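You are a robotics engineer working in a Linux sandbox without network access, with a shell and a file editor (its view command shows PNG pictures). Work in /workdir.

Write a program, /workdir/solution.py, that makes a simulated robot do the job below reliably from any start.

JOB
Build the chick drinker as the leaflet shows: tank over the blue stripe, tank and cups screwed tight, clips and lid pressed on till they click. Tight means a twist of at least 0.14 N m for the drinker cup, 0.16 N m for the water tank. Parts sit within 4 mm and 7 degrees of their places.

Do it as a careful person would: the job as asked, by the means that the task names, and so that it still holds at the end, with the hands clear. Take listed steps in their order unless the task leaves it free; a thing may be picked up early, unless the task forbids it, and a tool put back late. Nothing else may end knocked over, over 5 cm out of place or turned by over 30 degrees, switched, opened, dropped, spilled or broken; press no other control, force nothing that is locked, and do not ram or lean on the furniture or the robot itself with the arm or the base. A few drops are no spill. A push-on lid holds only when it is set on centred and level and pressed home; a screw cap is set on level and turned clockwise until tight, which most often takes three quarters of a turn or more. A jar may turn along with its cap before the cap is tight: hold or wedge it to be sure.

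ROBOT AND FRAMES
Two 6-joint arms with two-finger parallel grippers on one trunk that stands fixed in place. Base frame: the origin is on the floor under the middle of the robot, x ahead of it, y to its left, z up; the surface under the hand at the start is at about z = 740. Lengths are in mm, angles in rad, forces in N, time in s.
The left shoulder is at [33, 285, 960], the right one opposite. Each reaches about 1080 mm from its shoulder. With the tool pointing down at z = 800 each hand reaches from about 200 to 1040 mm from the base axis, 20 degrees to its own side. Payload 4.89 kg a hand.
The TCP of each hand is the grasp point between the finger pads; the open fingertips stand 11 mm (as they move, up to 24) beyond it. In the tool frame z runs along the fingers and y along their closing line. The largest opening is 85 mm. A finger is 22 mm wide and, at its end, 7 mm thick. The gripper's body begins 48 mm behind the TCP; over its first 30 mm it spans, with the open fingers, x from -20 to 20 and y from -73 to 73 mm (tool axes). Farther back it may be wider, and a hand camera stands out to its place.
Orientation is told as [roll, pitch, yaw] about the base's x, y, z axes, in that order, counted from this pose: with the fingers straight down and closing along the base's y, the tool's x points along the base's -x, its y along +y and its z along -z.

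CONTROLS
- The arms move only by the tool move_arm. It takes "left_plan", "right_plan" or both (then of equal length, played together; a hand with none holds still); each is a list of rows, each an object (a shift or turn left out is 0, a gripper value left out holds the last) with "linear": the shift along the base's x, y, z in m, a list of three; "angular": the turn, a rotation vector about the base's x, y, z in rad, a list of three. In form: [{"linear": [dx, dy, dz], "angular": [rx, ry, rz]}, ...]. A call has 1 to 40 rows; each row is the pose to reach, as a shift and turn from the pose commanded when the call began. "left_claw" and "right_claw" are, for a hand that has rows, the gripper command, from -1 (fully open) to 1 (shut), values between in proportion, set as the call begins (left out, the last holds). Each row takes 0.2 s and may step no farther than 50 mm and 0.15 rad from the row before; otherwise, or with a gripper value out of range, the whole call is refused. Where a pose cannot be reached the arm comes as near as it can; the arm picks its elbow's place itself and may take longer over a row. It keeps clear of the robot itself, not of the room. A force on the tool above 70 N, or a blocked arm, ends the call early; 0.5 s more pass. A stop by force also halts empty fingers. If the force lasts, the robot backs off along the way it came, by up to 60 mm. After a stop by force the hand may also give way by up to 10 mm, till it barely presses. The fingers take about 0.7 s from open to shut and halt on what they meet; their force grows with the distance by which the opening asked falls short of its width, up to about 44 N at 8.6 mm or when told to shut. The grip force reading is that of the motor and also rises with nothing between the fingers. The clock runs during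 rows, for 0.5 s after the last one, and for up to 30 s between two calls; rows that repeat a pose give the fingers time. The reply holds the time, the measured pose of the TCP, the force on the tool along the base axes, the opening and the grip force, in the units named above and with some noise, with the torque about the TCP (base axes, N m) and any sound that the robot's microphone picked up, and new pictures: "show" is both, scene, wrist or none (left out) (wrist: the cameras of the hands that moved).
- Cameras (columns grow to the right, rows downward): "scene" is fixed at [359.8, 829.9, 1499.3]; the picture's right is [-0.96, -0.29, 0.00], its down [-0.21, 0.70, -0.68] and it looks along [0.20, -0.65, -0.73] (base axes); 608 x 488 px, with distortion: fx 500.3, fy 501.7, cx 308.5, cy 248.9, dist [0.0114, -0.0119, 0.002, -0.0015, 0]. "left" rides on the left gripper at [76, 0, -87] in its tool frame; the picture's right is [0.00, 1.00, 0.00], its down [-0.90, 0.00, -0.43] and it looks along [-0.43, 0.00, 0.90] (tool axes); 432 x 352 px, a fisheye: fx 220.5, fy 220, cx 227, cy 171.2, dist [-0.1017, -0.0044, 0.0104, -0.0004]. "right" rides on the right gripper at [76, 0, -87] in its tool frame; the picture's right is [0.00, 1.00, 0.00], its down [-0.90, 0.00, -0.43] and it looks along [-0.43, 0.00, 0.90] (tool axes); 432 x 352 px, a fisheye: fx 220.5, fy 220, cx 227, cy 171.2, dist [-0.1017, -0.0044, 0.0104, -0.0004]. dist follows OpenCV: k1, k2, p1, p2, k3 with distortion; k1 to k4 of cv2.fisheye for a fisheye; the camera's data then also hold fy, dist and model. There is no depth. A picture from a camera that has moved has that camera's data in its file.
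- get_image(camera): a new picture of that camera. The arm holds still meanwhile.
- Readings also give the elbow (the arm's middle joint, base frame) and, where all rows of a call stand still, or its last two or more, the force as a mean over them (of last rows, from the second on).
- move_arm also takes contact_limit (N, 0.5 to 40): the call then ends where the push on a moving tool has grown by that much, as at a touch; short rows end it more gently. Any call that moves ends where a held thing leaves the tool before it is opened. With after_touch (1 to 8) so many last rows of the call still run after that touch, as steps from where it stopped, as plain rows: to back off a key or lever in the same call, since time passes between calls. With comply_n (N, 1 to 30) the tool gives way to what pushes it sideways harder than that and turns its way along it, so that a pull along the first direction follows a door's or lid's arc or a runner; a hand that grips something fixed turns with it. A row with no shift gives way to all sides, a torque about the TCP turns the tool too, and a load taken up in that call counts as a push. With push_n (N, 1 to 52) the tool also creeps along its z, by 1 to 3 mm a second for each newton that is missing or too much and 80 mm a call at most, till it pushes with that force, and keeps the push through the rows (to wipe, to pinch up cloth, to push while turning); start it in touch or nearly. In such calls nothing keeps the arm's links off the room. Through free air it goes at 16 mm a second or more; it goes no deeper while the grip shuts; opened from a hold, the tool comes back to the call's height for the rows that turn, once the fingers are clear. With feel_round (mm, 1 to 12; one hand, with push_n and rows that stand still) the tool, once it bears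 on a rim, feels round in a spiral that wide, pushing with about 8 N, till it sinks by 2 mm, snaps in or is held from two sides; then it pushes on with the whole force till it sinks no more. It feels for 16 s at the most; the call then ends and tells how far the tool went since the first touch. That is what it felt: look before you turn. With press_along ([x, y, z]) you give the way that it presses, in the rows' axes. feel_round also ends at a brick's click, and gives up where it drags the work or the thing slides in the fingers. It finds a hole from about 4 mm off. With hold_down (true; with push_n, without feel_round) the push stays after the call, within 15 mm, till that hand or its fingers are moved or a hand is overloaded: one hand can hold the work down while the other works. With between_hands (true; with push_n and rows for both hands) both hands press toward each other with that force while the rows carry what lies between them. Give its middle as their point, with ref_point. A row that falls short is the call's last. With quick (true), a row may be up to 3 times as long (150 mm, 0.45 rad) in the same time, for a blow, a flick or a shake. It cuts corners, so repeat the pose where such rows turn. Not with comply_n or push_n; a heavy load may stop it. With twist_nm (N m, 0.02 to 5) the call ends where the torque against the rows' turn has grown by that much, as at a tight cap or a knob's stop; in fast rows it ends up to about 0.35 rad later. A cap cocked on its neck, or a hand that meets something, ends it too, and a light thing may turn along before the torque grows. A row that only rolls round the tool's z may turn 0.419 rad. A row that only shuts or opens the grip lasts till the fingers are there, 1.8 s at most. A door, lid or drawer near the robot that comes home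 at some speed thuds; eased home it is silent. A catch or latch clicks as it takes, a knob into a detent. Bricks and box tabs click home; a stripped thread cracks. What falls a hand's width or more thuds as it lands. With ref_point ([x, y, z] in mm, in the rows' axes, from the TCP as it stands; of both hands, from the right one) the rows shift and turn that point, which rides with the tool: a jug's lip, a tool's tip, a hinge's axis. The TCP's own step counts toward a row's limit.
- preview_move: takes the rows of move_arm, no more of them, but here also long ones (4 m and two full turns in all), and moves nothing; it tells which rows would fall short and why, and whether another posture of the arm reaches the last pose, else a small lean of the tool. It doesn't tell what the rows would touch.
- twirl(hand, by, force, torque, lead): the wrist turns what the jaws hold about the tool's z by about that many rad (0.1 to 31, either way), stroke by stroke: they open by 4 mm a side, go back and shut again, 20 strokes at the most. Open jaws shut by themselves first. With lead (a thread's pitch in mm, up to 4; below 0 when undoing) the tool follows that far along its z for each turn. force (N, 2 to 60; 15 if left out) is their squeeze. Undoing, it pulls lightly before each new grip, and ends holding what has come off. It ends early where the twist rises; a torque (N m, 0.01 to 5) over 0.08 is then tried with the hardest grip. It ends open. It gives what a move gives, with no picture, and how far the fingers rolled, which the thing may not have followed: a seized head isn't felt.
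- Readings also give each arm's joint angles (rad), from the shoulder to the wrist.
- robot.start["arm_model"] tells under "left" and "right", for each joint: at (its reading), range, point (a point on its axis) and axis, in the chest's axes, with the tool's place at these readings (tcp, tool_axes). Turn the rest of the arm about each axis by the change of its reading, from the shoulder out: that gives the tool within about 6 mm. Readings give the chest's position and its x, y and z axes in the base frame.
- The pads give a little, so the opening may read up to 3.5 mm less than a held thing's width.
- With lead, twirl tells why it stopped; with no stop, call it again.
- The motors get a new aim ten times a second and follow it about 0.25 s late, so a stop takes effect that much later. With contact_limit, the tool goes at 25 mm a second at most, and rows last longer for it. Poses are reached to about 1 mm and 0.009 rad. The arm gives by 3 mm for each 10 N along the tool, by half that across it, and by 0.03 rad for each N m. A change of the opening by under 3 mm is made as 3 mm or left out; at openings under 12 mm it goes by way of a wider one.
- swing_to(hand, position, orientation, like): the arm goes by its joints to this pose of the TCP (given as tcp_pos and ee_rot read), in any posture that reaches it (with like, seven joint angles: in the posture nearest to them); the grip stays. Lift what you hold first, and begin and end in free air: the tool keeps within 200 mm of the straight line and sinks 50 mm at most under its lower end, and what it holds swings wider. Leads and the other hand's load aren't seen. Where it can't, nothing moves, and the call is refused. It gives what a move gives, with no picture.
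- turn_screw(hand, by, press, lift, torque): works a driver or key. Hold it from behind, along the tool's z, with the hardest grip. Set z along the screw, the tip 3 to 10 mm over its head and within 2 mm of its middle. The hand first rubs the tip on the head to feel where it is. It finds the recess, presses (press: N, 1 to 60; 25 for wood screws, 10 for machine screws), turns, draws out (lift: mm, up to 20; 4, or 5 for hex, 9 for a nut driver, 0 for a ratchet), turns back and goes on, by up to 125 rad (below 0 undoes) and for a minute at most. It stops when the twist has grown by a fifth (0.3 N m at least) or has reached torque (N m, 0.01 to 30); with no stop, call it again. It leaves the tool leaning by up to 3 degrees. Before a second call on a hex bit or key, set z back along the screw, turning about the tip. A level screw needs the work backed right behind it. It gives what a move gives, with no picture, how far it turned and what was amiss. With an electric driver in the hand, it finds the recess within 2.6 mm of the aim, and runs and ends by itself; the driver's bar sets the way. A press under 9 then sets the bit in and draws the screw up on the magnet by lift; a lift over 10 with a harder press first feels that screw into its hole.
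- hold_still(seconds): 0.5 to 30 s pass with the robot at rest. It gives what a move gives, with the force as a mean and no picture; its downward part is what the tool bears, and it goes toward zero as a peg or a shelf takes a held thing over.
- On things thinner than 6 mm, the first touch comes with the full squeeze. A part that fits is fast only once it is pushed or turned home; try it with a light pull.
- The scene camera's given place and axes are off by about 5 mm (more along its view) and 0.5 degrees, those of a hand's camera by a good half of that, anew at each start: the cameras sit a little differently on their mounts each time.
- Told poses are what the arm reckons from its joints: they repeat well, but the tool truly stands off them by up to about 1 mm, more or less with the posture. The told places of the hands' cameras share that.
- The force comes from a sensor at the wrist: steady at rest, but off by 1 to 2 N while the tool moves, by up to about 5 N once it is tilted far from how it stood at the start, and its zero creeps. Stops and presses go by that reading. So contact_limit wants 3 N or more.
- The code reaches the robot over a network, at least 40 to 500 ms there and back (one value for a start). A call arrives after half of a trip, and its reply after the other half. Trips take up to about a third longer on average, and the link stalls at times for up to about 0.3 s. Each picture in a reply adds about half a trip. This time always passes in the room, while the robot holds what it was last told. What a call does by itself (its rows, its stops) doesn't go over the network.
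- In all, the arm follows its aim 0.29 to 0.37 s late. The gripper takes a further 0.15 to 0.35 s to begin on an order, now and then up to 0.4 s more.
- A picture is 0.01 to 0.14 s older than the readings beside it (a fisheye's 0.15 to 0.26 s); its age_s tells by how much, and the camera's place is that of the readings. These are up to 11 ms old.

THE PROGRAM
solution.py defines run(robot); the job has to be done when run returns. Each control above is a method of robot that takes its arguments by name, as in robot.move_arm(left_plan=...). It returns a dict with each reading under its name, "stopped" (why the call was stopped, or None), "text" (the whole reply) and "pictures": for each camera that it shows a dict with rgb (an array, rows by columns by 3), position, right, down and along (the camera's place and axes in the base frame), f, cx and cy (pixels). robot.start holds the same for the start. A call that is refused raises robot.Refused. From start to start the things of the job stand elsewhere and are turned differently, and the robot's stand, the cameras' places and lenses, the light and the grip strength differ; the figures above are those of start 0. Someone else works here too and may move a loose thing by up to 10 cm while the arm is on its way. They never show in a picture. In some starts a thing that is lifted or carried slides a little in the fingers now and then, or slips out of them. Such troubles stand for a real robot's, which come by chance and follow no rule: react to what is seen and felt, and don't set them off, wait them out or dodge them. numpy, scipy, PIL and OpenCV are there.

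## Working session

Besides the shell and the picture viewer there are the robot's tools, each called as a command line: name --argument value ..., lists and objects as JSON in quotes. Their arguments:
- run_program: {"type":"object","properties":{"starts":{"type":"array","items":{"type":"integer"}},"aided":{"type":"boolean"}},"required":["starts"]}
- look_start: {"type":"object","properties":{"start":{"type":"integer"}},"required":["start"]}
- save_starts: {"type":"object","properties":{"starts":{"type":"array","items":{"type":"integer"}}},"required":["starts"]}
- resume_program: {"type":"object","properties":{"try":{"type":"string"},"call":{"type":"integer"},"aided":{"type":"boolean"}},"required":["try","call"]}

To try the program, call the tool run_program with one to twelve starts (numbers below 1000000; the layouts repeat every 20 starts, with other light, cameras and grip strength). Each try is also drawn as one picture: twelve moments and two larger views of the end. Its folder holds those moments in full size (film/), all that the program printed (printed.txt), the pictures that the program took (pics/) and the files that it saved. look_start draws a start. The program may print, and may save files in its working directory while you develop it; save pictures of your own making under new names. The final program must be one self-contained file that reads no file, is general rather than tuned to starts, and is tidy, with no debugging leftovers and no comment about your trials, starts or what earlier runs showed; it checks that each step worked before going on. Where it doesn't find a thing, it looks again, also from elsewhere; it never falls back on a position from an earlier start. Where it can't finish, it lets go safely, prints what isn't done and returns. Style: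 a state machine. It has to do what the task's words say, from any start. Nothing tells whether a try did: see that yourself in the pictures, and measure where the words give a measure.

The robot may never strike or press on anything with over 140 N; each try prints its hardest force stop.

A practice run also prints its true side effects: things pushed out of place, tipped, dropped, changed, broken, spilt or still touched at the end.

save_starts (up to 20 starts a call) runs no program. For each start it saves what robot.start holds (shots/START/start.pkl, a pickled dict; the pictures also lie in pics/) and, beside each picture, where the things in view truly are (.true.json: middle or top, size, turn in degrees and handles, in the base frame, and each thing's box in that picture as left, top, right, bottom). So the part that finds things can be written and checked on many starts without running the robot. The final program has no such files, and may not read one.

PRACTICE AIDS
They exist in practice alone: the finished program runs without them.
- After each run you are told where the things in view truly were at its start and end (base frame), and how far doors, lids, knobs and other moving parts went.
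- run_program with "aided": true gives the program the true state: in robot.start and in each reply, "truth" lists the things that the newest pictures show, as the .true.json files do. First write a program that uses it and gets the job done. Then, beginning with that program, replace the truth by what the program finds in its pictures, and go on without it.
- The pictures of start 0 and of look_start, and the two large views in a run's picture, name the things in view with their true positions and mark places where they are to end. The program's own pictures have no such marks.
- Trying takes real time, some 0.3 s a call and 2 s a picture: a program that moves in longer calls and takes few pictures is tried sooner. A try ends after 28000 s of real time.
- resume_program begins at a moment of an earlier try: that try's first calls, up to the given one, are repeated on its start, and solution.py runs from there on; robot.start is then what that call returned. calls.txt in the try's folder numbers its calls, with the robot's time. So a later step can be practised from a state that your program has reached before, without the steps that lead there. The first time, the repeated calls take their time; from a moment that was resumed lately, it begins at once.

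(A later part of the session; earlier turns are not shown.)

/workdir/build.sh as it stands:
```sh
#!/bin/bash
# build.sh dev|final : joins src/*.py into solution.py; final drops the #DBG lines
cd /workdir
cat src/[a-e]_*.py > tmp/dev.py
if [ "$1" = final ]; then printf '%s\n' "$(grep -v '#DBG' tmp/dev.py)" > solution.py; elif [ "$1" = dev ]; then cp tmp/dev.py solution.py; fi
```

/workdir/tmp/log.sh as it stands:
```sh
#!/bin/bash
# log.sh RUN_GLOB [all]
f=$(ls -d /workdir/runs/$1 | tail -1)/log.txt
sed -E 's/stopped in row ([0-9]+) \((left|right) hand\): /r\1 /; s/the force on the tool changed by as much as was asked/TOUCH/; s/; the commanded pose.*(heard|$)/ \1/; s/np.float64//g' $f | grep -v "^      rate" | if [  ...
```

```bash
cd /workdir && tmp/log.sh 041_start112 all | awk '/#4[0-9] /{p=1} p{print} /#90 /{exit}' | cut -c1-260; echo; tmp/log.sh 041_start116 all | awk '/#5[0-9] /{p=1} p{print} /#96 /{exit}' | cut -c1-230
```

```text
    #40 112s r <660.5 -40.3 847.1 y0.375 t-0.002> w85.2 F [ 0.6 -0.4  0.4] T [0.05 0.07 0.01]  
    #41 picture [ 0.11 -0.8   0.3 ]
    #42 117s r <642.2 -47.9 846.7 y-1.723 t-0.005> w85.2 F [ 0.  -0.6  0.6] T [ 0.09 -0.02  0.02]  
    #43 picture [ 0.13 -0.9   0.05]
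  cameras [(array([-0.86,  2.51, -8.89]), array([-0.12,  0.69, -0.08])), (array([ 0.75,  2.2 , -2.99]), array([-0.44,  0.56, -0.55]))]
PLAN None
  pick left pipe<728.3 278.4 740.0 y-1.609 t0.000> Grip(width=22, tips=7, along=0.0, turn=0.0, give=0.0) <728.3 278.4 770.5 y-1.609 t-0.000> score 28.2 spot None
APPROACH pipe
    #44 124s r <641.5 -48.0 1060.5 y-1.723 t-0.005> w85.2 F [ 0.1 -0.4  0.7] T [0.06 0.02 0.  ]  
    #45 128s r <440.0 -580.2 1059.5 y-0.005 t-0.002> w85.2 F [0.  0.  0.3] T [ 0.01  0.   -0.01]  
    #46 131s l <729.0 278.0 1059.4 y-1.611 t-0.005> w36.0 F [-0.4 -0.4  0.7] T [ 0.04 -0.05  0.01]  
    #47 133s l <728.0 278.5 838.8 y-1.609 t-0.004> w36.0 F [-0.4 -1.   0.7] T [ 0.12 -0.06  0.01]  
    #48 picture [ 0.67 -0.75 -0.5 ]
  truth pipe<728.0 277.3 740.0 y-1.609 t0.000> off [ 0.98 -1.67  0.  ] yaw -92.0 tilt 0
PLAN pipe
  pick left pipe<728.0 277.3 740.0 y-1.609 t0.000> Grip(width=22, tips=7, along=0.0, turn=0.0, give=0.0) <728.0 277.3 770.5 y-1.609 t-0.000> score 32.0 spot None
GRASP pipe
    #49 135s l <728.2 276.9 812.4 y-1.609 t-0.004> w36.0 F [-0.8 -0.6  1.4] T [ 0.08 -0.11  0.  ]  
    #50 136s l <728.2 277.0 812.6 y-1.609 t-0.005> w36.0 F [-0.6 -0.5  1.2] T [ 0.08 -0.09  0.01]  
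    #51 139s l <727.7 278.1 770.3 y-1.609 t-0.005> w36.0 F [-0.2 -0.6  1.5] T [ 0.08 -0.02  0.  ] {'contact_limit': 8} 
    #52 141s l <727.8 278.1 770.4 y-1.609 t-0.005> w22.0 F [-0.3 -0.5  1.4] T [ 0.09 -0.05  0.03]  
    #53 142s l <728.3 277.7 838.3 y-1.609 t-0.006> w22.0 F [-0.7 -0.8 -0.5] T [ 0.12 -0.09  0.  ]  
ALIGN pipe
    #54 144s l <728.4 277.6 838.1 y-1.609 t-0.005> w22.0 F [-0.4 -0.7 -0.7] T [ 0.09 -0.06  0.  ]  
INJECT pipe <835.9 190.2 888.4 y-1.570 t-0.000>
    #55 145s l <728.2 277.0 888.6 y-1.609 t-0.005> w22.0 F [ 0.  -0.7 -0.6] T [ 0.09  0.   -0.01]  
    #56 147s l <835.5 190.1 888.5 y-1.571 t-0.006> w22.0 F [ 0.1 -0.1 -0.7] T [0.   0.   0.01]  
    #57 149s l <835.4 190.3 888.7 y-1.571 t-0.005> w31.6 F [-0.1 -0.2  0.5] T [ 0.03 -0.03  0.02]  
    #58 150s l <835.4 190.3 888.6 y-1.571 t-0.005> w31.6 F [0.1 0.2 0.6] T [-0.03  0.01  0.03]  
    #59 152s l <835.4 190.3 888.6 y-1.571 t-0.005> w0.0 F [ 0.2 -0.2  0.6] T [0.01 0.02 0.02]  
TROUBLE the pipe has left the fingers
RECOVER pipe
  dropped pipe<835.5 189.6 858.2 y-1.571 t0.005> last held [835.47 190.15 888.5 ]
    #60 153s l <835.6 190.2 956.4 y-1.571 t-0.007> w0.0 F [-0.6 -0.6  0.3] T [ 0.08 -0.09  0.  ]  
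PLAN pipe
SEARCH pipe
    #61 155s l <835.6 190.5 1030.5 y-1.571 t-0.005> w84.8 F [-0.4 -0.9  0.3] T [ 0.12 -0.05  0.02]  
    #62 158s l <885.7 212.3 1029.5 y-2.719 t-0.006> w84.8 F [-0.7 -1.   0.8] T [ 0.14 -0.11  0.01]  
    #63 picture [ 0.77 -0.96 -0.49]
    #64 163s l <791.4 222.5 1029.7 y-0.642 t-0.005> w84.8 F [-0.2 -0.7  0.7] T [ 0.09 -0.05  0.01]  
    #65 picture [ 1.21 -0.47 -0.4 ]
    #66 168s l <828.7 135.3 1030.4 y1.436 t-0.005> w84.8 F [-0.3 -0.4  1.5] T [ 0.06 -0.06  0.03]  
    #67 picture [ 0.73 -0.65 -0.58]
      places 0.82 [833.  54. 858.] 0.22 [772. 193. 996.] -0.02 [1131.  440.  748.] -0.08 [1120.  437.  758.]
  truths [('pipe', [835.0, 192.0, 811.0], -90.0, 0)] suspects [('pipe', array([833.24,  54.05, 858.09])), ('pipe', array([772.13, 192.78, 996.33])), ('pipe', array([1131.35,  440.04,  748.  ]))]
INSPECT pipe
    #68 171s l <809.7 19.4 1030.4 y1.794 t-0.007> w84.8 F [-0.2  0.   0.8] T [-0.01 -0.01  0.02]  
    #69 173s l <831.3 8.0 972.6 y1.792 t-0.004> w84.8 F [ 0.2 -0.7  0.6] T [0.08 0.02 0.  ]  
    #70 picture [ 1.02 -0.65 -0.4 ]
    #71 178s l <780.6 69.4 973.7 y-0.279 t-0.002> w84.8 F [-0.2 -0.9  0.7] T [ 0.12 -0.03  0.01]  
    #72 picture [ 0.75 -0.59 -0.9 ]
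    #73 182s l <872.3 92.8 972.8 y-2.363 t-0.006> w84.8 F [-0.5 -0.8  0.7] T [ 0.1  -0.08  0.02]  
    #74 picture [ 0.92 -0.81 -0.52]
  truths [('pipe', [835.0, 192.0, 811.0], -90.0, 0)] suspects [833.24  54.05 858.09]
      places 0.71 [834.  52. 804.] 0.65 [763.  73. 954.] 0.44 [886. 102. 952.] 0.31 [811.  56. 858.]
  identified 1.48 pipe<835.6 191.1 796.2 y-1.571 t0.019> [835.93 191.09 811.21]
INSPECT pipe
PLAN pipe
  pick left pipe<835.6 191.1 796.2 y-1.571 t0.019> Grip(width=22, tips=7, along=0.0, turn=0.0, give=0.0) <836.3 191.0 833.2 y-1.571 t-0.019> score 19.4 spot <620.0 210.0 740.0 y-2.094 t0.000>
APPROACH pipe
    #75 213s l <837.9 191.1 973.2 y-1.571 t-0.020> w36.0 F [-0.2 -1.   0.2] T [ 0.13 -0.04  0.03]  
    #76 215s l <837.4 190.9 901.9 y-1.574 t-0.021> w36.0 F [-0.2 -0.6  0.6] T [ 0.08 -0.04  0.02]  
    #77 picture [ 1.01 -0.76 -0.87]
  truth pipe<835.6 191.1 796.2 y-1.571 t0.019> off [ 0.93 -0.91  0.21] yaw -90.0 tilt 0
PLAN pipe
  pick left pipe<835.6 191.1 796.2 y-1.571 t0.019> Grip(width=22, tips=7, along=0.0, turn=0.0, give=0.0) <836.3 191.0 833.2 y-1.571 t-0.019> score 21.4 spot <620.0 210.0 740.0 y-1.571 t0.000>
GRASP pipe
    #78 217s l <837.0 190.0 874.5 y-1.566 t-0.015> w36.0 F [-0.5 -0.3  1.6] T [ 0.05 -0.07  0.  ]  
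    #79 218s l <837.0 191.0 875.1 y-1.574 t-0.023> w36.0 F [-0.7 -0.8  0.7] T [ 0.1  -0.11  0.01]  
    #80 221s l <835.9 191.3 833.0 y-1.574 t-0.023> w36.0 F [-0.2 -0.7  0.8] T [ 0.08 -0.04  0.01] {'contact_limit': 8} 
    #81 222s l <836.2 191.3 833.1 y-1.574 t-0.024> w22.0 F [-1.  -1.2  1.2] T [ 0.13 -0.09  0.01]  
  escape [-8.49  8.49  0.  ]
    #82 224s l <832.0 198.8 838.0 y-1.583 t-0.010> w22.0 F [12.4 -4.5 -1.9] T [-0.05 -0.36 -0.3 ]  
    #83 225s l <824.7 200.8 901.0 y-1.564 t-0.032> w22.0 F [-0.3 -0.5 -0.5] T [ 0.07 -0.05  0.  ]  
SET_DOWN pipe
    #84 228s l <619.9 210.0 900.5 y-1.570 t-0.002> w22.0 F [-0.6 -0.9 -0.3] T [ 0.14 -0.07  0.03]  
    #85 230s l <620.7 210.0 836.6 y-1.570 t-0.000> w22.0 F [-0.7 -0.2 -0.4] T [ 0.02 -0.09  0.02]  
    #86 picture [ 0.86 -0.85 -0.5 ]
  held 1.02 slide -0.8 (1.02)
  truth pipe<620.6 209.6 800.1 y-1.570 t0.000> off [ 0.56 -0.37  0.07] yaw -90.0 tilt 2
    #87 234s l <619.5 210.4 787.5 y-1.570 t-0.000> w22.0 F [-0.5 -0.9  0.3] T [ 0.11 -0.07  0.02] {'contact_limit': 6} 
    #88 237s l <620.2 210.0 777.7 y-1.570 t-0.002> w22.0 F [-0.4 -0.3  1.7] T [ 0.05 -0.03  0.06] {'contact_limit': 4} r8 TOUCH 
    #89 238s l <620.1 209.9 777.7 y-1.570 t-0.002> w35.6 F [-0.1 -0.3  1.3] T [ 0.06 -0.01  0.02]  
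    #90 240s l <619.4 210.3 845.7 y-1.570 t-0.002> w35.6 F [-0.7 -1.2  1. ] T [ 0.16 -0.1   0.02]  

    #50 139s l <570.1 157.2 1060.1 y-1.640 t-0.007> w36.1 F [ 0.4 -0.1  0.1] T [0.02 0.08 0.01]  
    #51 142s l <570.0 158.6 838.0 y-1.641 t-0.009> w36.1 F [ 0.6 -0.1  0.4] T [0.04 0.09 0.01]  
    #52 picture [ 0.76 -0.45 -0.51]
  truth pipe<570.4 158.3 740.0 y-1.640 t0.000> off [0.39 0.28 0.  ] yaw -94.0 tilt 0
PLAN pipe
  pick left pipe<570.4 158.3 740.0 y-1.640 t0.000> Grip(width=22, tips=7, along=0.0, turn=0.0, give=0.0) <570.4 158.3 770.5 y-1.640 t-0.000> score 37.3 spot None
GRASP pipe
    #53 144s l <570.6 158.3 812.5 y-1.641 t-0.004> w36.1 F [ 0.5 -0.5  0.1] T [0.1  0.06 0.01]  
    #54 147s l <570.7 158.6 771.0 y-1.641 t-0.004> w36.1 F [-0.1 -0.4 -0.1] T [ 0.07 -0.02  0.01] {'contact_limit': 8} 
    #55 148s l <570.6 158.6 771.0 y-1.641 t-0.004> w22.0 F [ 0.  -0.1  0.3] T [0.08 0.02 0.01]  
    #56 150s l <570.2 158.8 838.4 y-1.641 t-0.004> w22.0 F [ 0.6 -0.3 -1.2] T [ 0.03  0.09 -0.02]  
ALIGN pipe
    #57 152s l <570.4 158.7 838.4 y-1.641 t-0.004> w22.0 F [ 0.7 -0.2 -1.4] T [ 0.03  0.11 -0.01]  
INJECT pipe <685.5 90.5 949.0 y-1.570 t-0.000>
    #58 154s l <569.8 158.5 948.6 y-1.641 t-0.005> w22.0 F [-0.1 -0.6 -1.4] T [0.11 0.   0.  ]  
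    #59 156s l <685.2 90.2 948.9 y-1.566 t-0.005> w22.0 F [ 0.  -0.1 -0.8] T [ 0.01  0.01 -0.01]  
    #60 158s l <685.2 90.4 948.8 y-1.566 t-0.006> w32.3 F [-0.1 -0.2  0. ] T [ 0.04 -0.01 -0.01]   heard: thud
    #61 159s l <685.2 90.4 948.7 y-1.566 t-0.006> w32.3 F [ 0.2 -0.1  0.2] T [ 0.02  0.04 -0.01]  
    #62 161s l <685.2 90.4 948.7 y-1.566 t-0.006> w0.0 F [ 0.  -0.3  0.2] T [ 0.06  0.01 -0.01]  
TROUBLE the pipe has left the fingers
RECOVER pipe
  dropped pipe<685.3 89.9 917.7 y-1.566 t0.006> last held [685.16  90.15 948.89]
    #63 163s l <685.4 90.5 1016.7 y-1.566 t-0.006> w0.0 F [-0.8 -0.5 -0.1] T [ 0.09 -0.11 -0.01]  
PLAN pipe
SEARCH pipe
    #64 165s l <685.5 90.5 1030.4 y-1.566 t-0.006> w85.1 F [0.2 0.  0.2] T [ 0.01  0.03 -0.01]  
    #65 168s l <738.9 103.8 1030.0 y-2.894 t-0.003> w85.1 F [ 0.1 -0.6  0.2] T [0.11 0.02 0.  ]  
    #66 picture [ 0.61 -0.66 -0.5 ]
    #67 173s l <647.7 129.5 1030.0 y-0.815 t-0.005> w85.1 F [0.3 0.2 0. ] T [-0.01  0.05  0.  ]  
    #68 picture [ 0.77 -0.55 -0.58]
    #69 178s l <668.6 38.3 1030.1 y1.260 t-0.006> w85.1 F [ 0.1 -0.2  0.1] T [0.04 0.03 0.  ]  
    #70 picture [ 0.85 -0.49 -0.62]
      places 0.77 [678. -43. 850.] 0.51 [752.  53. 976.] 0.46 [631.  97. 998.] -0.05 [648.  49. 948.]
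  truths [('pipe', [685.0, 90.0, 811.0], -90.0, 0)] suspects [('pipe', array([678.09, -43.16, 850.23])), ('pipe', array([752.2 ,  53.41, 975.67])), ('pipe', array([631.04,  96.95, 998.  ]))]
INSPECT pipe
    #71 182s l <668.6 38.5 1059.6 y1.260 t-0.006> w85.1 F [ 0.4  0.1 -0.5] T [ 0.01  0.08 -0.02]  
    #72 186s l <440.0 579.0 1060.0 y0.005 t-0.006> w85.1 F [ 0.3 -0.6 -0.7] T [ 0.1   0.04 -0.01]  
    #73 190s r <696.5 -94.8 1059.6 y1.922 t-0.004> w85.1 F [-0.5  0.4 -0.2] T [-0.06 -0.07  0.  ]  
    #74 192s r <697.4 -94.8 965.6 y1.920 t-0.004> w85.1 F [0.  0.  0.5] T [0.01 0.   0.01]  
    #75 picture [ 0.14 -0.48  0.35]
    #76 197s r <623.3 -34.2 965.3 y-0.157 t-0.002> w85.1 F [0.2 0.3 0. ] T [-0.03  0.02 -0.01]  
    #77 picture [ 0.03 -0.5  -0.05]
    #78 202s r <712.5 -0.4 965.1 y-2.237 t-0.002> w85.1 F [-0.5  0.  -0.4] T [ 0.   -0.08  0.  ]  
    #79 picture [-0.35 -0.73  0.2 ]
  truths [('pipe', [685.0, 90.0, 811.0], -90.0, 0)] suspects [678.09 -43.16 850.23]
      places 0.78 [612. -34. 939.] 0.67 [681. -44. 802.] 0.36 [717.  12. 917.] 0.04 [671. -41. 756.]
  identified -0.80 pipe<623.9 -214.0 740.0 y-1.835 t0.000> [ 623.93 -214.04  755.  ]
  identified 1.53 pipe<684.5 89.8 796.7 y-1.571 t0.027> [684.88  89.79 811.72]
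INSPECT pipe
PLAN pipe
  pick left pipe<684.5 89.8 796.7 y-1.571 t0.027> Grip(width=22, tips=7, along=0.0, turn=0.0, give=0.0) <685.5 89.8 833.7 y-1.571 t-0.027> score 18.3 spot <380.0 -180.0 740.0 y-1.571 t0.000>
APPROACH pipe
    #80 234s r <712.1 -0.4 1060.5 y-2.237 t-0.003> w85.1 F [-0.4  0.2 -0.1] T [-0.03 -0.05 -0.01]  
    #81 238s r <439.2 -579.8 1059.2 y-0.001 t-0.002> w85.1 F [ 0.  -0.1 -0.1] T [0.02 0.01 0.  ]  
    #82 243s l <687.7 90.8 1060.1 y-1.571 t-0.026> w35.7 F [ 0.4 -0.5  0.1] T [ 0.08  0.06 -0.01]  
    #83 245s l <687.0 89.8 901.5 y-1.570 t-0.028> w35.7 F [ 0.1 -0.7  0.3] T [0.11 0.02 0.01]  
    #84 picture [ 0.63 -0.31 -0.44]
  truth pipe<684.5 89.8 796.7 y-1.571 t0.027> off [-0.12 -0.21  0.72] yaw -90.0 tilt 0
PLAN pipe
  pick left pipe<684.5 89.8 796.7 y-1.571 t0.027> Grip(width=22, tips=7, along=0.0, turn=0.0, give=0.0) <685.5 89.8 833.7 y-1.571 t-0.027> score 19.9 spot <380.0 -180.0 740.0 y-2.618 t0.000>
GRASP pipe
    #85 248s l <686.1 89.0 876.4 y-1.570 t-0.028> w35.7 F [0.  0.2 0.4] T [-0.02  0.01  0.01]  
    #86 250s l <687.2 89.2 875.3 y-1.571 t-0.025> w35.7 F [0.1 0.3 0.2] T [-0.02  0.01  0.01]  
    #87 252s l <685.0 90.6 834.0 y-1.571 t-0.025> w35.7 F [ 0.1 -0.3  0.3] T [0.06 0.02 0.01] {'contact_limit': 8} 
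    #88 254s l <685.6 90.4 834.6 y-1.571 t-0.024> w22.0 F [ 3.2 -0.5  0.6] T [0.09 0.06 0.01]  
  escape [-8.49  8.49  0.  ]
    #89 256s l <680.7 97.2 838.1 y-1.582 t-0.010> w22.0 F [14.3 -4.2 -1.8] T [-0.38 -0.23 -0.25]  
    #90 257s l <674.7 99.5 902.3 y-1.562 t-0.041> w22.0 F [ 0.2 -0.4 -0.7] T [0.06 0.05 0.  ]  
SET_DOWN pipe
    #91 259s l <674.6 99.7 931.6 y-1.564 t-0.041> w22.0 F [-0.2 -0.3 -1. ] T [ 0.05 -0.02 -0.01]  
    #92 263s l <380.1 -179.2 932.2 y-2.618 t-0.000> w22.0 F [ 0.6  0.3 -1. ] T [-0.01  0.11  0.  ]  
    #93 265s l <381.3 -180.3 838.1 y-2.618 t-0.000> w22.0 F [ 0.2 -0.4 -0.7] T [0.07 0.04 0.01]  
    #94 picture [ 0.78 -0.27 -0.6 ]
  held 0.97 slide -1.1 (0.97)
  truth pipe<380.9 -180.6 800.0 y-2.618 t0.000> off [0.95 0.42 0.05] yaw -150.0 tilt 2
    #95 270s l <380.5 -179.8 787.5 y-2.618 t-0.000> w22.0 F [ 0.4 -0.4 -1.2] T [0.09 0.05 0.01] {'contact_limit': 6} 
    #96 272s l <380.7 -180.1 778.5 y-2.618 t-0.005> w22.0 F [ 0.2 -0.8  1.1] T [ 0.23 -0.1   0.02] {'contact_limit': 4} r8 TOUCH 
```

```bash
cd /workdir && cp solution.py tmp/solution_042.py && ./build.sh dev
```

```text
(no output)
```

run_program --starts '[126,127,128,129]' --aided true

```text
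start 126: the program ran to its end; ended at 1360 s after 504 calls; force stops 0; side effects: none; picture: runs/043_start126/film.png
truly, at the start (base frame, mm): square pipe middle [442.0, 389.0, 755.0], turned -90.0 degrees; end plug middle [688.0, 470.0, 752.0], turned 150.0 degrees; end plug middle [516.0, 458.0, 752.0], turned 19.0 degrees; cup float middle [725.0, -193.0, 761.0], turned -55.0 degrees; cup float middle [533.0, -85.0, 761.0], turned -122.0 degrees; cup float middle [536.0, 160.0, 761.0], turned -179.0 degrees; tank strainer middle [710.0, 34.0, 760.0], turned 37.0 degrees; saddle clip middle [770.0, 296.0, 749.0], turned 26.0 degrees; saddle clip middle [568.0, 546.0, 749.0], turned 127.0 degrees; drinker cup middle [718.0, -77.0, 759.0], turned 161.0 degrees; drinker cup middle [612.0, -223.0, 759.0], turned -3.0 degrees; drinker cup middle [797.0, 216.0, 759.0], turned 28.0 degrees; water tank middle [606.0, 79.0, 810.0], turned -16.0 degrees; tank lid middle [844.0, 439.0, 754.0], turned -131.0 degrees; drinker stand middle [685.0, 280.0, 779.0], turned -90.0 degrees
truly, at the end (base frame, mm): square pipe middle [685.0, 279.0, 811.0], turned -90.0 degrees; end plug middle [685.0, 442.0, 807.0], turned 90.0 degrees; end plug middle [685.0, 117.0, 807.0], turned -90.0 degrees; cup float middle [684.0, 318.0, 855.0], turned -11.0 degrees; cup float middle [684.0, 239.0, 855.0], turned -93.0 degrees; cup float middle [685.0, 159.0, 855.0], turned -178.0 degrees; tank strainer middle [684.0, 401.0, 954.0], turned 81.0 degrees; saddle clip middle [685.0, 360.0, 814.0], turned 90.0 degrees; saddle clip middle [685.0, 200.0, 814.0], turned 90.0 degrees; drinker cup middle [684.0, 239.0, 837.0], turned -169.0 degrees; drinker cup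 middle [685.0, 319.0, 837.0], turned 43.0 degrees; drinker cup middle [684.0, 159.0, 837.0], turned 43.0 degrees; water tank middle [685.0, 401.0, 888.0], turned 35.0 degrees; tank lid middle [684.0, 401.0, 981.0], turned -132.0 degrees; drinker stand middle [685.0, 280.0, 779.0], turned -90.0 degrees
The drinker is built.

start 127: the program ran to its end; ended at 1504 s after 602 calls; force stops 0; side effects: drink tank on the floor; picture: runs/043_start127/film.png
truly, at the start (base frame, mm): square pipe middle [704.0, 64.0, 755.0], turned -86.0 degrees; end plug middle [966.0, 192.0, 752.0], turned 137.0 degrees; end plug middle [690.0, 381.0, 752.0], turned 119.0 degrees; cup float middle [589.0, 69.0, 761.0], turned -67.0 degrees; cup float middle [855.0, -400.0, 761.0], turned -169.0 degrees; cup float middle [627.0, -396.0, 761.0], turned 76.0 degrees; tank strainer middle [790.0, -195.0, 760.0], turned 157.0 degrees; saddle clip middle [961.0, 62.0, 749.0], turned -28.0 degrees; saddle clip middle [781.0, 363.0, 749.0], turned 161.0 degrees; drinker cup middle [876.0, -267.0, 759.0], turned 146.0 degrees; drinker cup middle [891.0, -161.0, 759.0], turned -116.0 degrees; drinker cup middle [639.0, -216.0, 759.0], turned 108.0 degrees; water tank middle [1027.0, -277.0, 810.0], turned -143.0 degrees; tank lid middle [868.0, 348.0, 754.0], turned 116.0 degrees; drinker stand middle [835.0, 80.0, 779.0], turned -90.0 degrees
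truly, at the end (base frame, mm): square pipe middle [835.0, 80.0, 811.0], turned -90.0 degrees; end plug middle [835.0, -83.0, 807.0], turned -90.0 degrees; end plug middle [836.0, 242.0, 807.0], turned 90.0 degrees; cup float middle [835.0, -40.0, 855.0], turned -52.0 degrees; cup float middle [836.0, 40.0, 855.0], turned 176.0 degrees; cup float middle [836.0, 119.0, 855.0], turned 166.0 degrees; tank strainer middle [621.0, -120.0, 760.0], turned 157.0 degrees; saddle clip middle [835.0, 0.0, 814.0], turned -90.0 degrees; saddle clip middle [835.0, 160.0, 814.0], turned 90.0 degrees; drinker cup middle [836.0, 120.0, 837.0], turned 165.0 degrees; drinker cup middle [835.0, -40.0, 837.0], turned -116.0 degrees; drinker cup middle [835.0, 40.0, 837.0], turned 127.0 degrees; tank lid middle [868.0, 348.0, 754.0], turned 116.0 degrees; drinker stand middle [835.0, 80.0, 779.0], turned -90.0 degrees
grasp: the jaws did not shut on the plug
set_down: the tank has left the fingers
shove: found no way to take a tank to its place
Not done: tank, strainer, lid.

start 128: the program ran to its end; ended at 1669 s after 631 calls; force stops 0; side effects: none; picture: runs/043_start128/film.png
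truly, at the start (base frame, mm): square pipe middle [536.0, 145.0, 755.0], turned -68.0 degrees; end plug middle [880.0, 326.0, 752.0], turned -141.0 degrees; end plug middle [490.0, 343.0, 752.0], turned 6.0 degrees; cup float middle [703.0, -226.0, 761.0], turned 35.0 degrees; cup float middle [816.0, -268.0, 761.0], turned 30.0 degrees; cup float middle [445.0, -265.0, 761.0], turned -6.0 degrees; tank strainer middle [688.0, -326.0, 760.0], turned -159.0 degrees; saddle clip middle [889.0, 250.0, 749.0], turned 87.0 degrees; saddle clip middle [653.0, 421.0, 749.0], turned -158.0 degrees; drinker cup middle [676.0, -133.0, 759.0], turned 173.0 degrees; drinker cup middle [840.0, -197.0, 759.0], turned -51.0 degrees; drinker cup middle [604.0, -246.0, 759.0], turned 27.0 degrees; water tank middle [833.0, -87.0, 810.0], turned -172.0 degrees; tank lid middle [717.0, 338.0, 754.0], turned -2.0 degrees; drinker stand middle [735.0, 80.0, 779.0], turned -90.0 degrees
truly, at the end (base frame, mm): square pipe middle [735.0, 79.0, 811.0], turned -90.0 degrees; end plug middle [735.0, -83.0, 807.0], turned -90.0 degrees; end plug middle [735.0, 242.0, 807.0], turned 90.0 degrees; cup float middle [735.0, -40.0, 855.0], turned 95.0 degrees; cup float middle [735.0, 40.0, 855.0], turned 60.0 degrees; cup float middle [735.0, 120.0, 855.0], turned 16.0 degrees; tank strainer middle [735.0, 201.0, 954.0], turned -88.0 degrees; saddle clip middle [735.0, 160.0, 814.0], turned 90.0 degrees; saddle clip middle [735.0, 0.0, 814.0], turned 90.0 degrees; drinker cup middle [735.0, -41.0, 837.0], turned -142.0 degrees; drinker cup middle [735.0, 39.0, 837.0], turned -20.0 degrees; drinker cup middle [735.0, 119.0, 837.0], turned 56.0 degrees; water tank middle [735.0, 201.0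, 888.0], turned -94.0 degrees; tank lid middle [735.0, 201.0, 981.0], turned -17.0 degrees; drinker stand middle [735.0, 80.0, 779.0], turned -90.0 degrees
grasp: the jaws did not shut on the clip
align: the float has left the fingers
grasp: the strainer has left the fingers
The drinker is built.

start 129: the program ran to its end; ended at 1746 s after 619 calls; force stops 0; side effects: none; picture: runs/043_start129/film.png
truly, at the start (base frame, mm): square pipe middle [601.0, 21.0, 755.0], turned 16.0 degrees; end plug middle [592.0, 170.0, 752.0], turned -37.0 degrees; end plug middle [605.0, 339.0, 752.0], turned -27.0 degrees; cup float middle [670.0, 125.0, 761.0], turned -112.0 degrees; cup float middle [816.0, -221.0, 761.0], turned 77.0 degrees; cup float middle [785.0, -164.0, 761.0], turned -89.0 degrees; tank strainer middle [833.0, -300.0, 760.0], turned -102.0 degrees; saddle clip middle [723.0, 212.0, 749.0], turned -145.0 degrees; saddle clip middle [925.0, 172.0, 749.0], turned 74.0 degrees; drinker cup middle [963.0, 99.0, 759.0], turned -73.0 degrees; drinker cup middle [715.0, -388.0, 759.0], turned 23.0 degrees; drinker cup middle [978.0, -316.0, 759.0], turned -179.0 degrees; water tank middle [698.0, -188.0, 810.0], turned -110.0 degrees; tank lid middle [984.0, 304.0, 754.0], turned 144.0 degrees; drinker stand middle [835.0, 80.0, 779.0], turned -90.0 degrees
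truly, at the end (base frame, mm): square pipe middle [835.0, 79.0, 811.0], turned -90.0 degrees; end plug middle [835.0, -83.0, 807.0], turned -90.0 degrees; end plug middle [834.0, 242.0, 807.0], turned 90.0 degrees; cup float middle [836.0, 39.0, 855.0], turned -156.0 degrees; cup float middle [834.0, 118.0, 855.0], turned 109.0 degrees; cup float middle [836.0, -40.0, 855.0], turned -104.0 degrees; tank strainer middle [835.0, 201.0, 954.0], turned -42.0 degrees; saddle clip middle [835.0, 160.0, 814.0], turned -90.0 degrees; saddle clip middle [835.0, 0.0, 814.0], turned 90.0 degrees; drinker cup middle [835.0, 39.0, 837.0], turned -91.0 degrees; drinker cup middle [835.0, -41.0, 837.0], turned 68.0 degrees; drinker cup middle [835.0, 119.0, 837.0], turned -141.0 degrees; water tank middle [835.0, 201.0, 888.0], turned -62.0 degrees; tank lid middle [835.0, 201.0, 981.0], turned 144.0 degrees; drinker stand middle [835.0, 80.0, 779.0], turned -90.0 degrees
The drinker is built.
```

```bash
cd /workdir && tmp/log.sh 043_start127 all | awk '/pick .* tank/{p=1} p{print}' | cut -c1-240 | head -120
```

```text
  pick right tank<1028.2 -277.9 740.0 y-0.000 t0.000> Grip(width=54, tips=112, along=0.0, turn=0.0, give=0.0) <1023.7 -279.1 874.1 y0.262 t-0.380> score 7.3 spot <590.0 120.0 740.0 y1.047 t0.000>
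APPROACH tank
    #478 1246s r <619.8 -120.2 937.4 y0.785 t-0.002> w67.2 F [-1.  -1.3 -0.5] T [ 0.18 -0.16 -0.03]  
    #479 1249s r <999.3 -285.5 937.2 y0.268 t-0.379> w67.2 F [-0.5 -1.9 -0.2] T [ 0.26 -0.07  0.04]  
    #480 picture [-1.4  -0.36 -0.4 ]
  truth tank<1026.7 -276.4 740.0 y-0.000 t0.000> off [-0.32  0.65  0.  ] yaw -143.0 tilt 0
PLAN tank
  pick right tank<1026.7 -276.4 740.0 y-0.000 t0.000> Grip(width=54, tips=112, along=0.0, turn=0.0, give=0.0) <1022.2 -277.5 874.1 y0.262 t-0.380> score 8.2 spot <590.0 120.0 740.0 y0.524 t0.000>
GRASP tank
    #481 1252s r <1007.4 -281.7 912.6 y0.259 t-0.377> w67.2 F [ 0.2 -1.3  0.8] T [0.17 0.06 0.05]  
    #482 1253s r <1007.3 -281.5 913.8 y0.259 t-0.379> w67.2 F [-0.1 -1.   0.2] T [ 0.14 -0.02  0.02]  
    #483 1256s r <1022.2 -277.4 873.0 y0.259 t-0.377> w67.2 F [-0.3 -2.1 -0.5] T [ 0.29 -0.07  0.06] {'contact_limit': 8} 
    #484 1258s r <1021.8 -277.6 874.3 y0.259 t-0.381> w54.3 F [ 0.1 -1.4  2. ] T [ 0.19 -0.03  0.02]  
    #485 1259s r <997.7 -284.4 936.4 y0.267 t-0.382> w54.3 F [ 0.  -1.6 -0.3] T [0.24 0.03 0.03]  
SET_DOWN tank
    #486 1261s r <998.3 -283.9 1026.2 y0.267 t-0.382> w54.3 F [ 0.2 -0.9 -1.4] T [ 0.14 -0.04  0.01]  
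    #487 1264s r <792.2 -84.7 1026.5 y0.521 t-0.381> w54.3 F [-0.1 -0.9 -0.3] T [ 0.11 -0.02  0.  ]  
    #488 1268s r <586.2 116.2 1027.2 y0.786 t-0.382> w54.3 F [ 0.2 -1.4 -0.5] T [0.18 0.01 0.02]  
    #489 1270s r <586.9 116.2 933.6 y0.786 t-0.382> w54.3 F [-0.6 -1.4 -0.1] T [ 0.16 -0.08  0.  ]  
    #490 picture [-1.49 -0.71 -0.59]
  held 1.12 slide -0.6 (1.12)
  truth tank<590.5 119.6 799.1 y0.524 t0.002> off [-0.55 -0.46  0.12] yaw -113.0 tilt 0
    #491 1274s r <586.1 116.7 903.4 y0.786 t-0.380> w6.4 F [-0.4 -0.8  2.4] T [ 0.2  -0.02  0.03] {'contact_limit': 6} r9 TOUCH 
TROUBLE the tank has left the fingers
RECOVER tank
  dropped tank<589.8 120.1 769.1 y0.524 t0.002> last held [586.9  116.24 933.6 ]
    #492 1276s r <586.1 116.5 971.1 y0.786 t-0.380> w5.3 F [-0.7 -1.  -0.5] T [ 0.13 -0.12 -0.05]  
PLAN tank
SEARCH tank
    #493 1277s r <586.3 116.6 1060.3 y0.786 t-0.380> w5.3 F [ 0.1 -1.1 -0.8] T [ 0.16 -0.02 -0.02]  
    #494 1281s r <439.8 -579.9 1059.6 y-0.002 t-0.002> w4.5 F [-1.1 -0.8  0. ] T [ 0.11 -0.18 -0.04]  
    #495 1285s l <604.0 170.0 1059.5 y-1.859 t-0.006> w85.1 F [ 1.  -0.1 -1.2] T [0.01 0.16 0.03]  
    #496 1286s l <603.1 171.2 1030.3 y-1.857 t-0.006> w85.1 F [ 0.9 -0.3 -1. ] T [0.06 0.16 0.02]  
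    #497 picture [-0.23 -1.13 -0.62]
    #498 1291s l <535.3 106.4 1030.0 y0.227 t-0.005> w85.1 F [ 0.5 -0.5 -1.4] T [0.11 0.1  0.01]  
    #499 picture [-0.57 -0.95 -0.58]
    #500 1295s l <624.6 77.0 1030.1 y2.299 t-0.001> w85.1 F [ 0.8 -0.2 -1.4] T [0.03 0.14 0.01]  
    #501 picture [-0.07 -1.15 -0.82]
      places -0.12 [885. 360. 758.] -0.15 [882. 349. 768.] -0.22 [885. 376. 748.] -0.30 [868. 346. 778.]
  truths [('tank', [411.0, -598.0, 974.0], -163.0, 22)] suspects [('tank', array([885.26, 359.59, 758.  ])), ('tank', array([881.65, 348.76, 768.  ])), ('tank', array([884.99, 376.26, 748.  ]))]
INSPECT tank
    #502 1300s l <888.8 304.6 1030.3 y1.647 t-0.003> w85.1 F [ 1.1 -1.  -1. ] T [0.14 0.18 0.01]  
    #503 1302s l <890.8 305.2 929.9 y1.649 t-0.003> w85.1 F [ 1.1 -0.2 -0.7] T [0.04 0.17 0.03]  
    #504 picture [-0.51 -1.   -0.55]
    #505 1306s l <835.1 382.3 929.6 y-0.429 t-0.005> w85.1 F [ 0.8 -0.8 -1.7] T [0.13 0.13 0.01]  
    #506 picture [-0.16 -1.04 -0.59]
    #507 1311s l <929.3 391.5 930.1 y-2.506 t-0.005> w85.1 F [ 0.5 -0.5 -1.2] T [0.08 0.09 0.02]  
    #508 picture [-0.39 -0.91 -0.78]
  truths [('tank', [410.0, -598.0, 974.0], -163.0, 23)] suspects [885.26 359.59 758.  ]
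      places 
INSPECT tank
    #509 1314s l <877.7 404.1 930.1 y-1.489 t-0.002> w85.1 F [ 1.2 -0.8 -1.3] T [0.16 0.19 0.03]  
    #510 picture [-0.75 -0.97 -0.95]
    #511 1319s l <835.5 318.0 929.6 y0.604 t-0.002> w85.1 F [ 1.1 -0.2 -1. ] T [0.05 0.19 0.01]  
    #512 picture [-0.32 -0.94 -0.55]
    #513 1323s l <931.0 323.6 930.1 y2.675 t-0.004> w85.1 F [ 0.5 -0.1 -1. ] T [0.01 0.09 0.02]  
    #514 picture [-0.78 -1.05 -0.59]
  truths [('tank', [410.0, -598.0, 974.0], -163.0, 23)] suspects [881.65 348.76 768.  ]
      places 
INSPECT tank
    #515 1326s l <916.6 331.6 929.6 y2.185 t-0.004> w85.1 F [ 1.1 -0.6 -1.2] T [0.11 0.17 0.01]  
    #516 picture [-0.44 -1.17 -0.53]
    #517 1330s l <831.2 370.6 930.7 y0.110 t-0.003> w85.1 F [ 1.3 -0.6 -1.2] T [0.11 0.2  0.02]  
    #518 picture [-0.56 -0.83 -0.75]
    #519 1335s l <905.8 426.7 929.7 y-1.970 t-0.007> w85.1 F [ 0.7 -0.6 -1.5] T [0.1  0.13 0.02]  
    #520 picture [-0.41 -0.98 -0.68]
  truths [('tank', [410.0, -598.0, 974.0], -163.0, 23)] suspects [884.99 376.26 748.  ]
      places 
INSPECT tank
PLAN tank
SEARCH tank
    #521 1337s l <897.9 426.9 1060.0 y-1.971 t-0.008> w85.1 F [ 0.9 -0.2 -1.7] T [0.06 0.16 0.01]  
    #522 1341s l <440.0 579.6 1059.9 y0.007 t-0.004> w85.1 F [ 1.  -0.4 -1.3] T [0.09 0.16 0.02]  
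    #523 1343s r <439.7 -579.6 1064.8 y-0.002 t-0.002> w85.1 F [-1.4 -0.6  0.1] T [ 0.07 -0.21 -0.03]   heard: thud, thud, thud
    #524 1345s r <475.5 -305.3 1065.1 y-0.154 t-0.004> w85.1 F [-1.4 -1.5 -0.2] T [ 0.19 -0.22 -0.04]  
    #525 picture [-2.17 -0.19 -0.5 ]
    #526 1348s r <685.1 -285.2 1064.9 y-0.156 t-0.300> w85.1 F [-0.8 -1.9 -0.1] T [ 0.24 -0.12  0.05]  
    #527 picture [-1.76 -0.17 -0.66]
    #528 1352s r <714.6 -215.5 1065.3 y-2.051 t-0.002> w85.1 F [-1.  -2.4  0.2] T [ 0.33 -0.16 -0.03]  
    #529 picture [-0.32  0.41 -0.2 ]
    #530 1357s r <685.9 15.1 1064.9 y0.144 t-0.300> w85.1 F [-0.1 -1.9  0.6] T [0.26 0.   0.03]  
    #531 picture [-1.58 -0.6  -0.56]
    #532 1359s r <475.1 43.9 1064.6 y-0.149 t-0.004> w85.1 F [-0.7 -1.7  0.1] T [ 0.23 -0.12 -0.02]  
    #533 picture [-1.76  0.26 -0.27]
    #534 1363s r <439.3 -579.6 1064.8 y-0.004 t-0.006> w85.1 F [-1.3 -0.7 -0.1] T [ 0.1  -0.17 -0.03]  
    #535 1365s r <440.7 -580.2 1060.5 y0.005 t-0.005> w85.1 F [-1.3 -1.9  0.6] T [ 0.25 -0.2  -0.01]  
    #536 1366s l <439.8 579.8 1065.5 y0.007 t-0.004> w85.1 F [ 1.2 -0.1 -1.8] T [0.03 0.19 0.  ]  
    #537 1368s l <475.2 444.9 1064.7 y-0.157 t-0.004> w85.1 F [ 0.9 -0.3 -1.4] T [0.05 0.15 0.01]  
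    #538 picture [-0.15 -1.29 -0.29]
    #539 1370s l <685.8 425.2 1064.7 y-0.156 t-0.295> w85.1 F [ 0.8 -0.4 -0.7] T [0.06 0.09 0.04]  
    #540 picture [-0.45 -1.24 -0.76]
    #541 1374s l <715.0 355.8 1064.9 y1.750 t-0.000> w85.1 F [ 1.  -0.6 -1.6] T [0.1  0.17 0.02]  
    #542 picture [-0.41 -1.27 -0.7 ]
    #543 1379s l <685.1 124.7 1065.2 y-0.454 t-0.300> w85.1 F [ 0.9  0.2 -1. ] T [-0.04  0.09 -0.01]  
    #544 picture [-0.48 -1.15 -0.66]
    #545 1382s l <475.0 95.1 1065.1 y-0.153 t-0.000> w85.1 F [ 1.  -0.5 -1.1] T [0.11 0.14 0.  ]  
    #546 picture [-0.14 -0.94 -0.6 ]
      places 
  truths [('tank', [612.0, -583.0, 27.0], 98.0, 90)] suspects []
INSPECT tank
PLAN tank
SEARCH tank
    #547 1393s l <439.7 579.4 1065.8 y-0.000 t-0.006> w85.1 F [ 0.9 -0.4 -1.3] T [0.08 0.12 0.01]  
    #548 1395s l <440.5 580.8 1059.2 y-0.000 t-0.009> w85.1 F [ 1.  -0.7 -1.1] T [0.11 0.16 0.02]  
    #549 1396s r <440.4 -579.9 1064.8 y0.005 t-0.005> w85.1 F [-0.9 -1.2 -0.3] T [ 0.18 -0.13 -0.04]  
    #550 1398s r <484.4 -385.6 1065.1 y-0.557 t-0.003> w85.1 F [-1.2 -1.5  0.1] T [ 0.21 -0.2  -0.05]  
    #551 picture [-1.63  0.22  0.  ]
    #552 1400s r <694.0 -365.7 1064.7 y-0.558 t-0.302> w85.1 F [-0.1 -1.7  0.2] T [0.23 0.   0.05]  
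    #553 picture [-1.39  0.45 -0.47]
    #554 1405s r <724.8 -295.7 1065.2 y-2.454 t-0.005> w85.1 F [ 0.  -1.8  0.1] T [ 0.23 -0.03 -0.04]  
    #555 picture [-0.38  0.35 -0.28]
    #556 1409s r <693.7 -66.0 1064.8 y-0.253 t-0.305> w85.1 F [-0.6 -2.2 -0.5] T [ 0.29 -0.11  0.08]  
    #557 picture [-1.59  0.05 -0.57]
    #558 1412s r <484.5 -35.4 1065.3 y-0.559 t-0.004> w85.1 F [-0.6 -1.1  0.2] T [ 0.16 -0.1  -0.03]  
    #559 picture [-1.29  0.4  -0.6 ]
    #560 1416s r <440.1 -580.2 1065.3 y-0.002 t-0.003> w85.1 F [-0.3 -1.3  0. ] T [ 0.18 -0.04 -0.03]  
    #561 1417s r <440.2 -580.1 1060.0 y0.005 t-0.010> w85.1 F [-0.4 -0.7  0.1] T [ 0.09 -0.06 -0.03]  
    #562 1418s l <440.4 580.7 1065.5 y-0.000 t-0.009> w85.1 F [ 1.  -0.7 -1.6] T [ 0.12  0.17 -0.01]  
    #563 1420s l <484.2 525.3 1065.2 y-0.557 t-0.006> w85.1 F [ 0.9  0.1 -1.7] T [-0.01  0.16  0.01]  
    #564 picture [-0.41 -0.98 -0.82]
```

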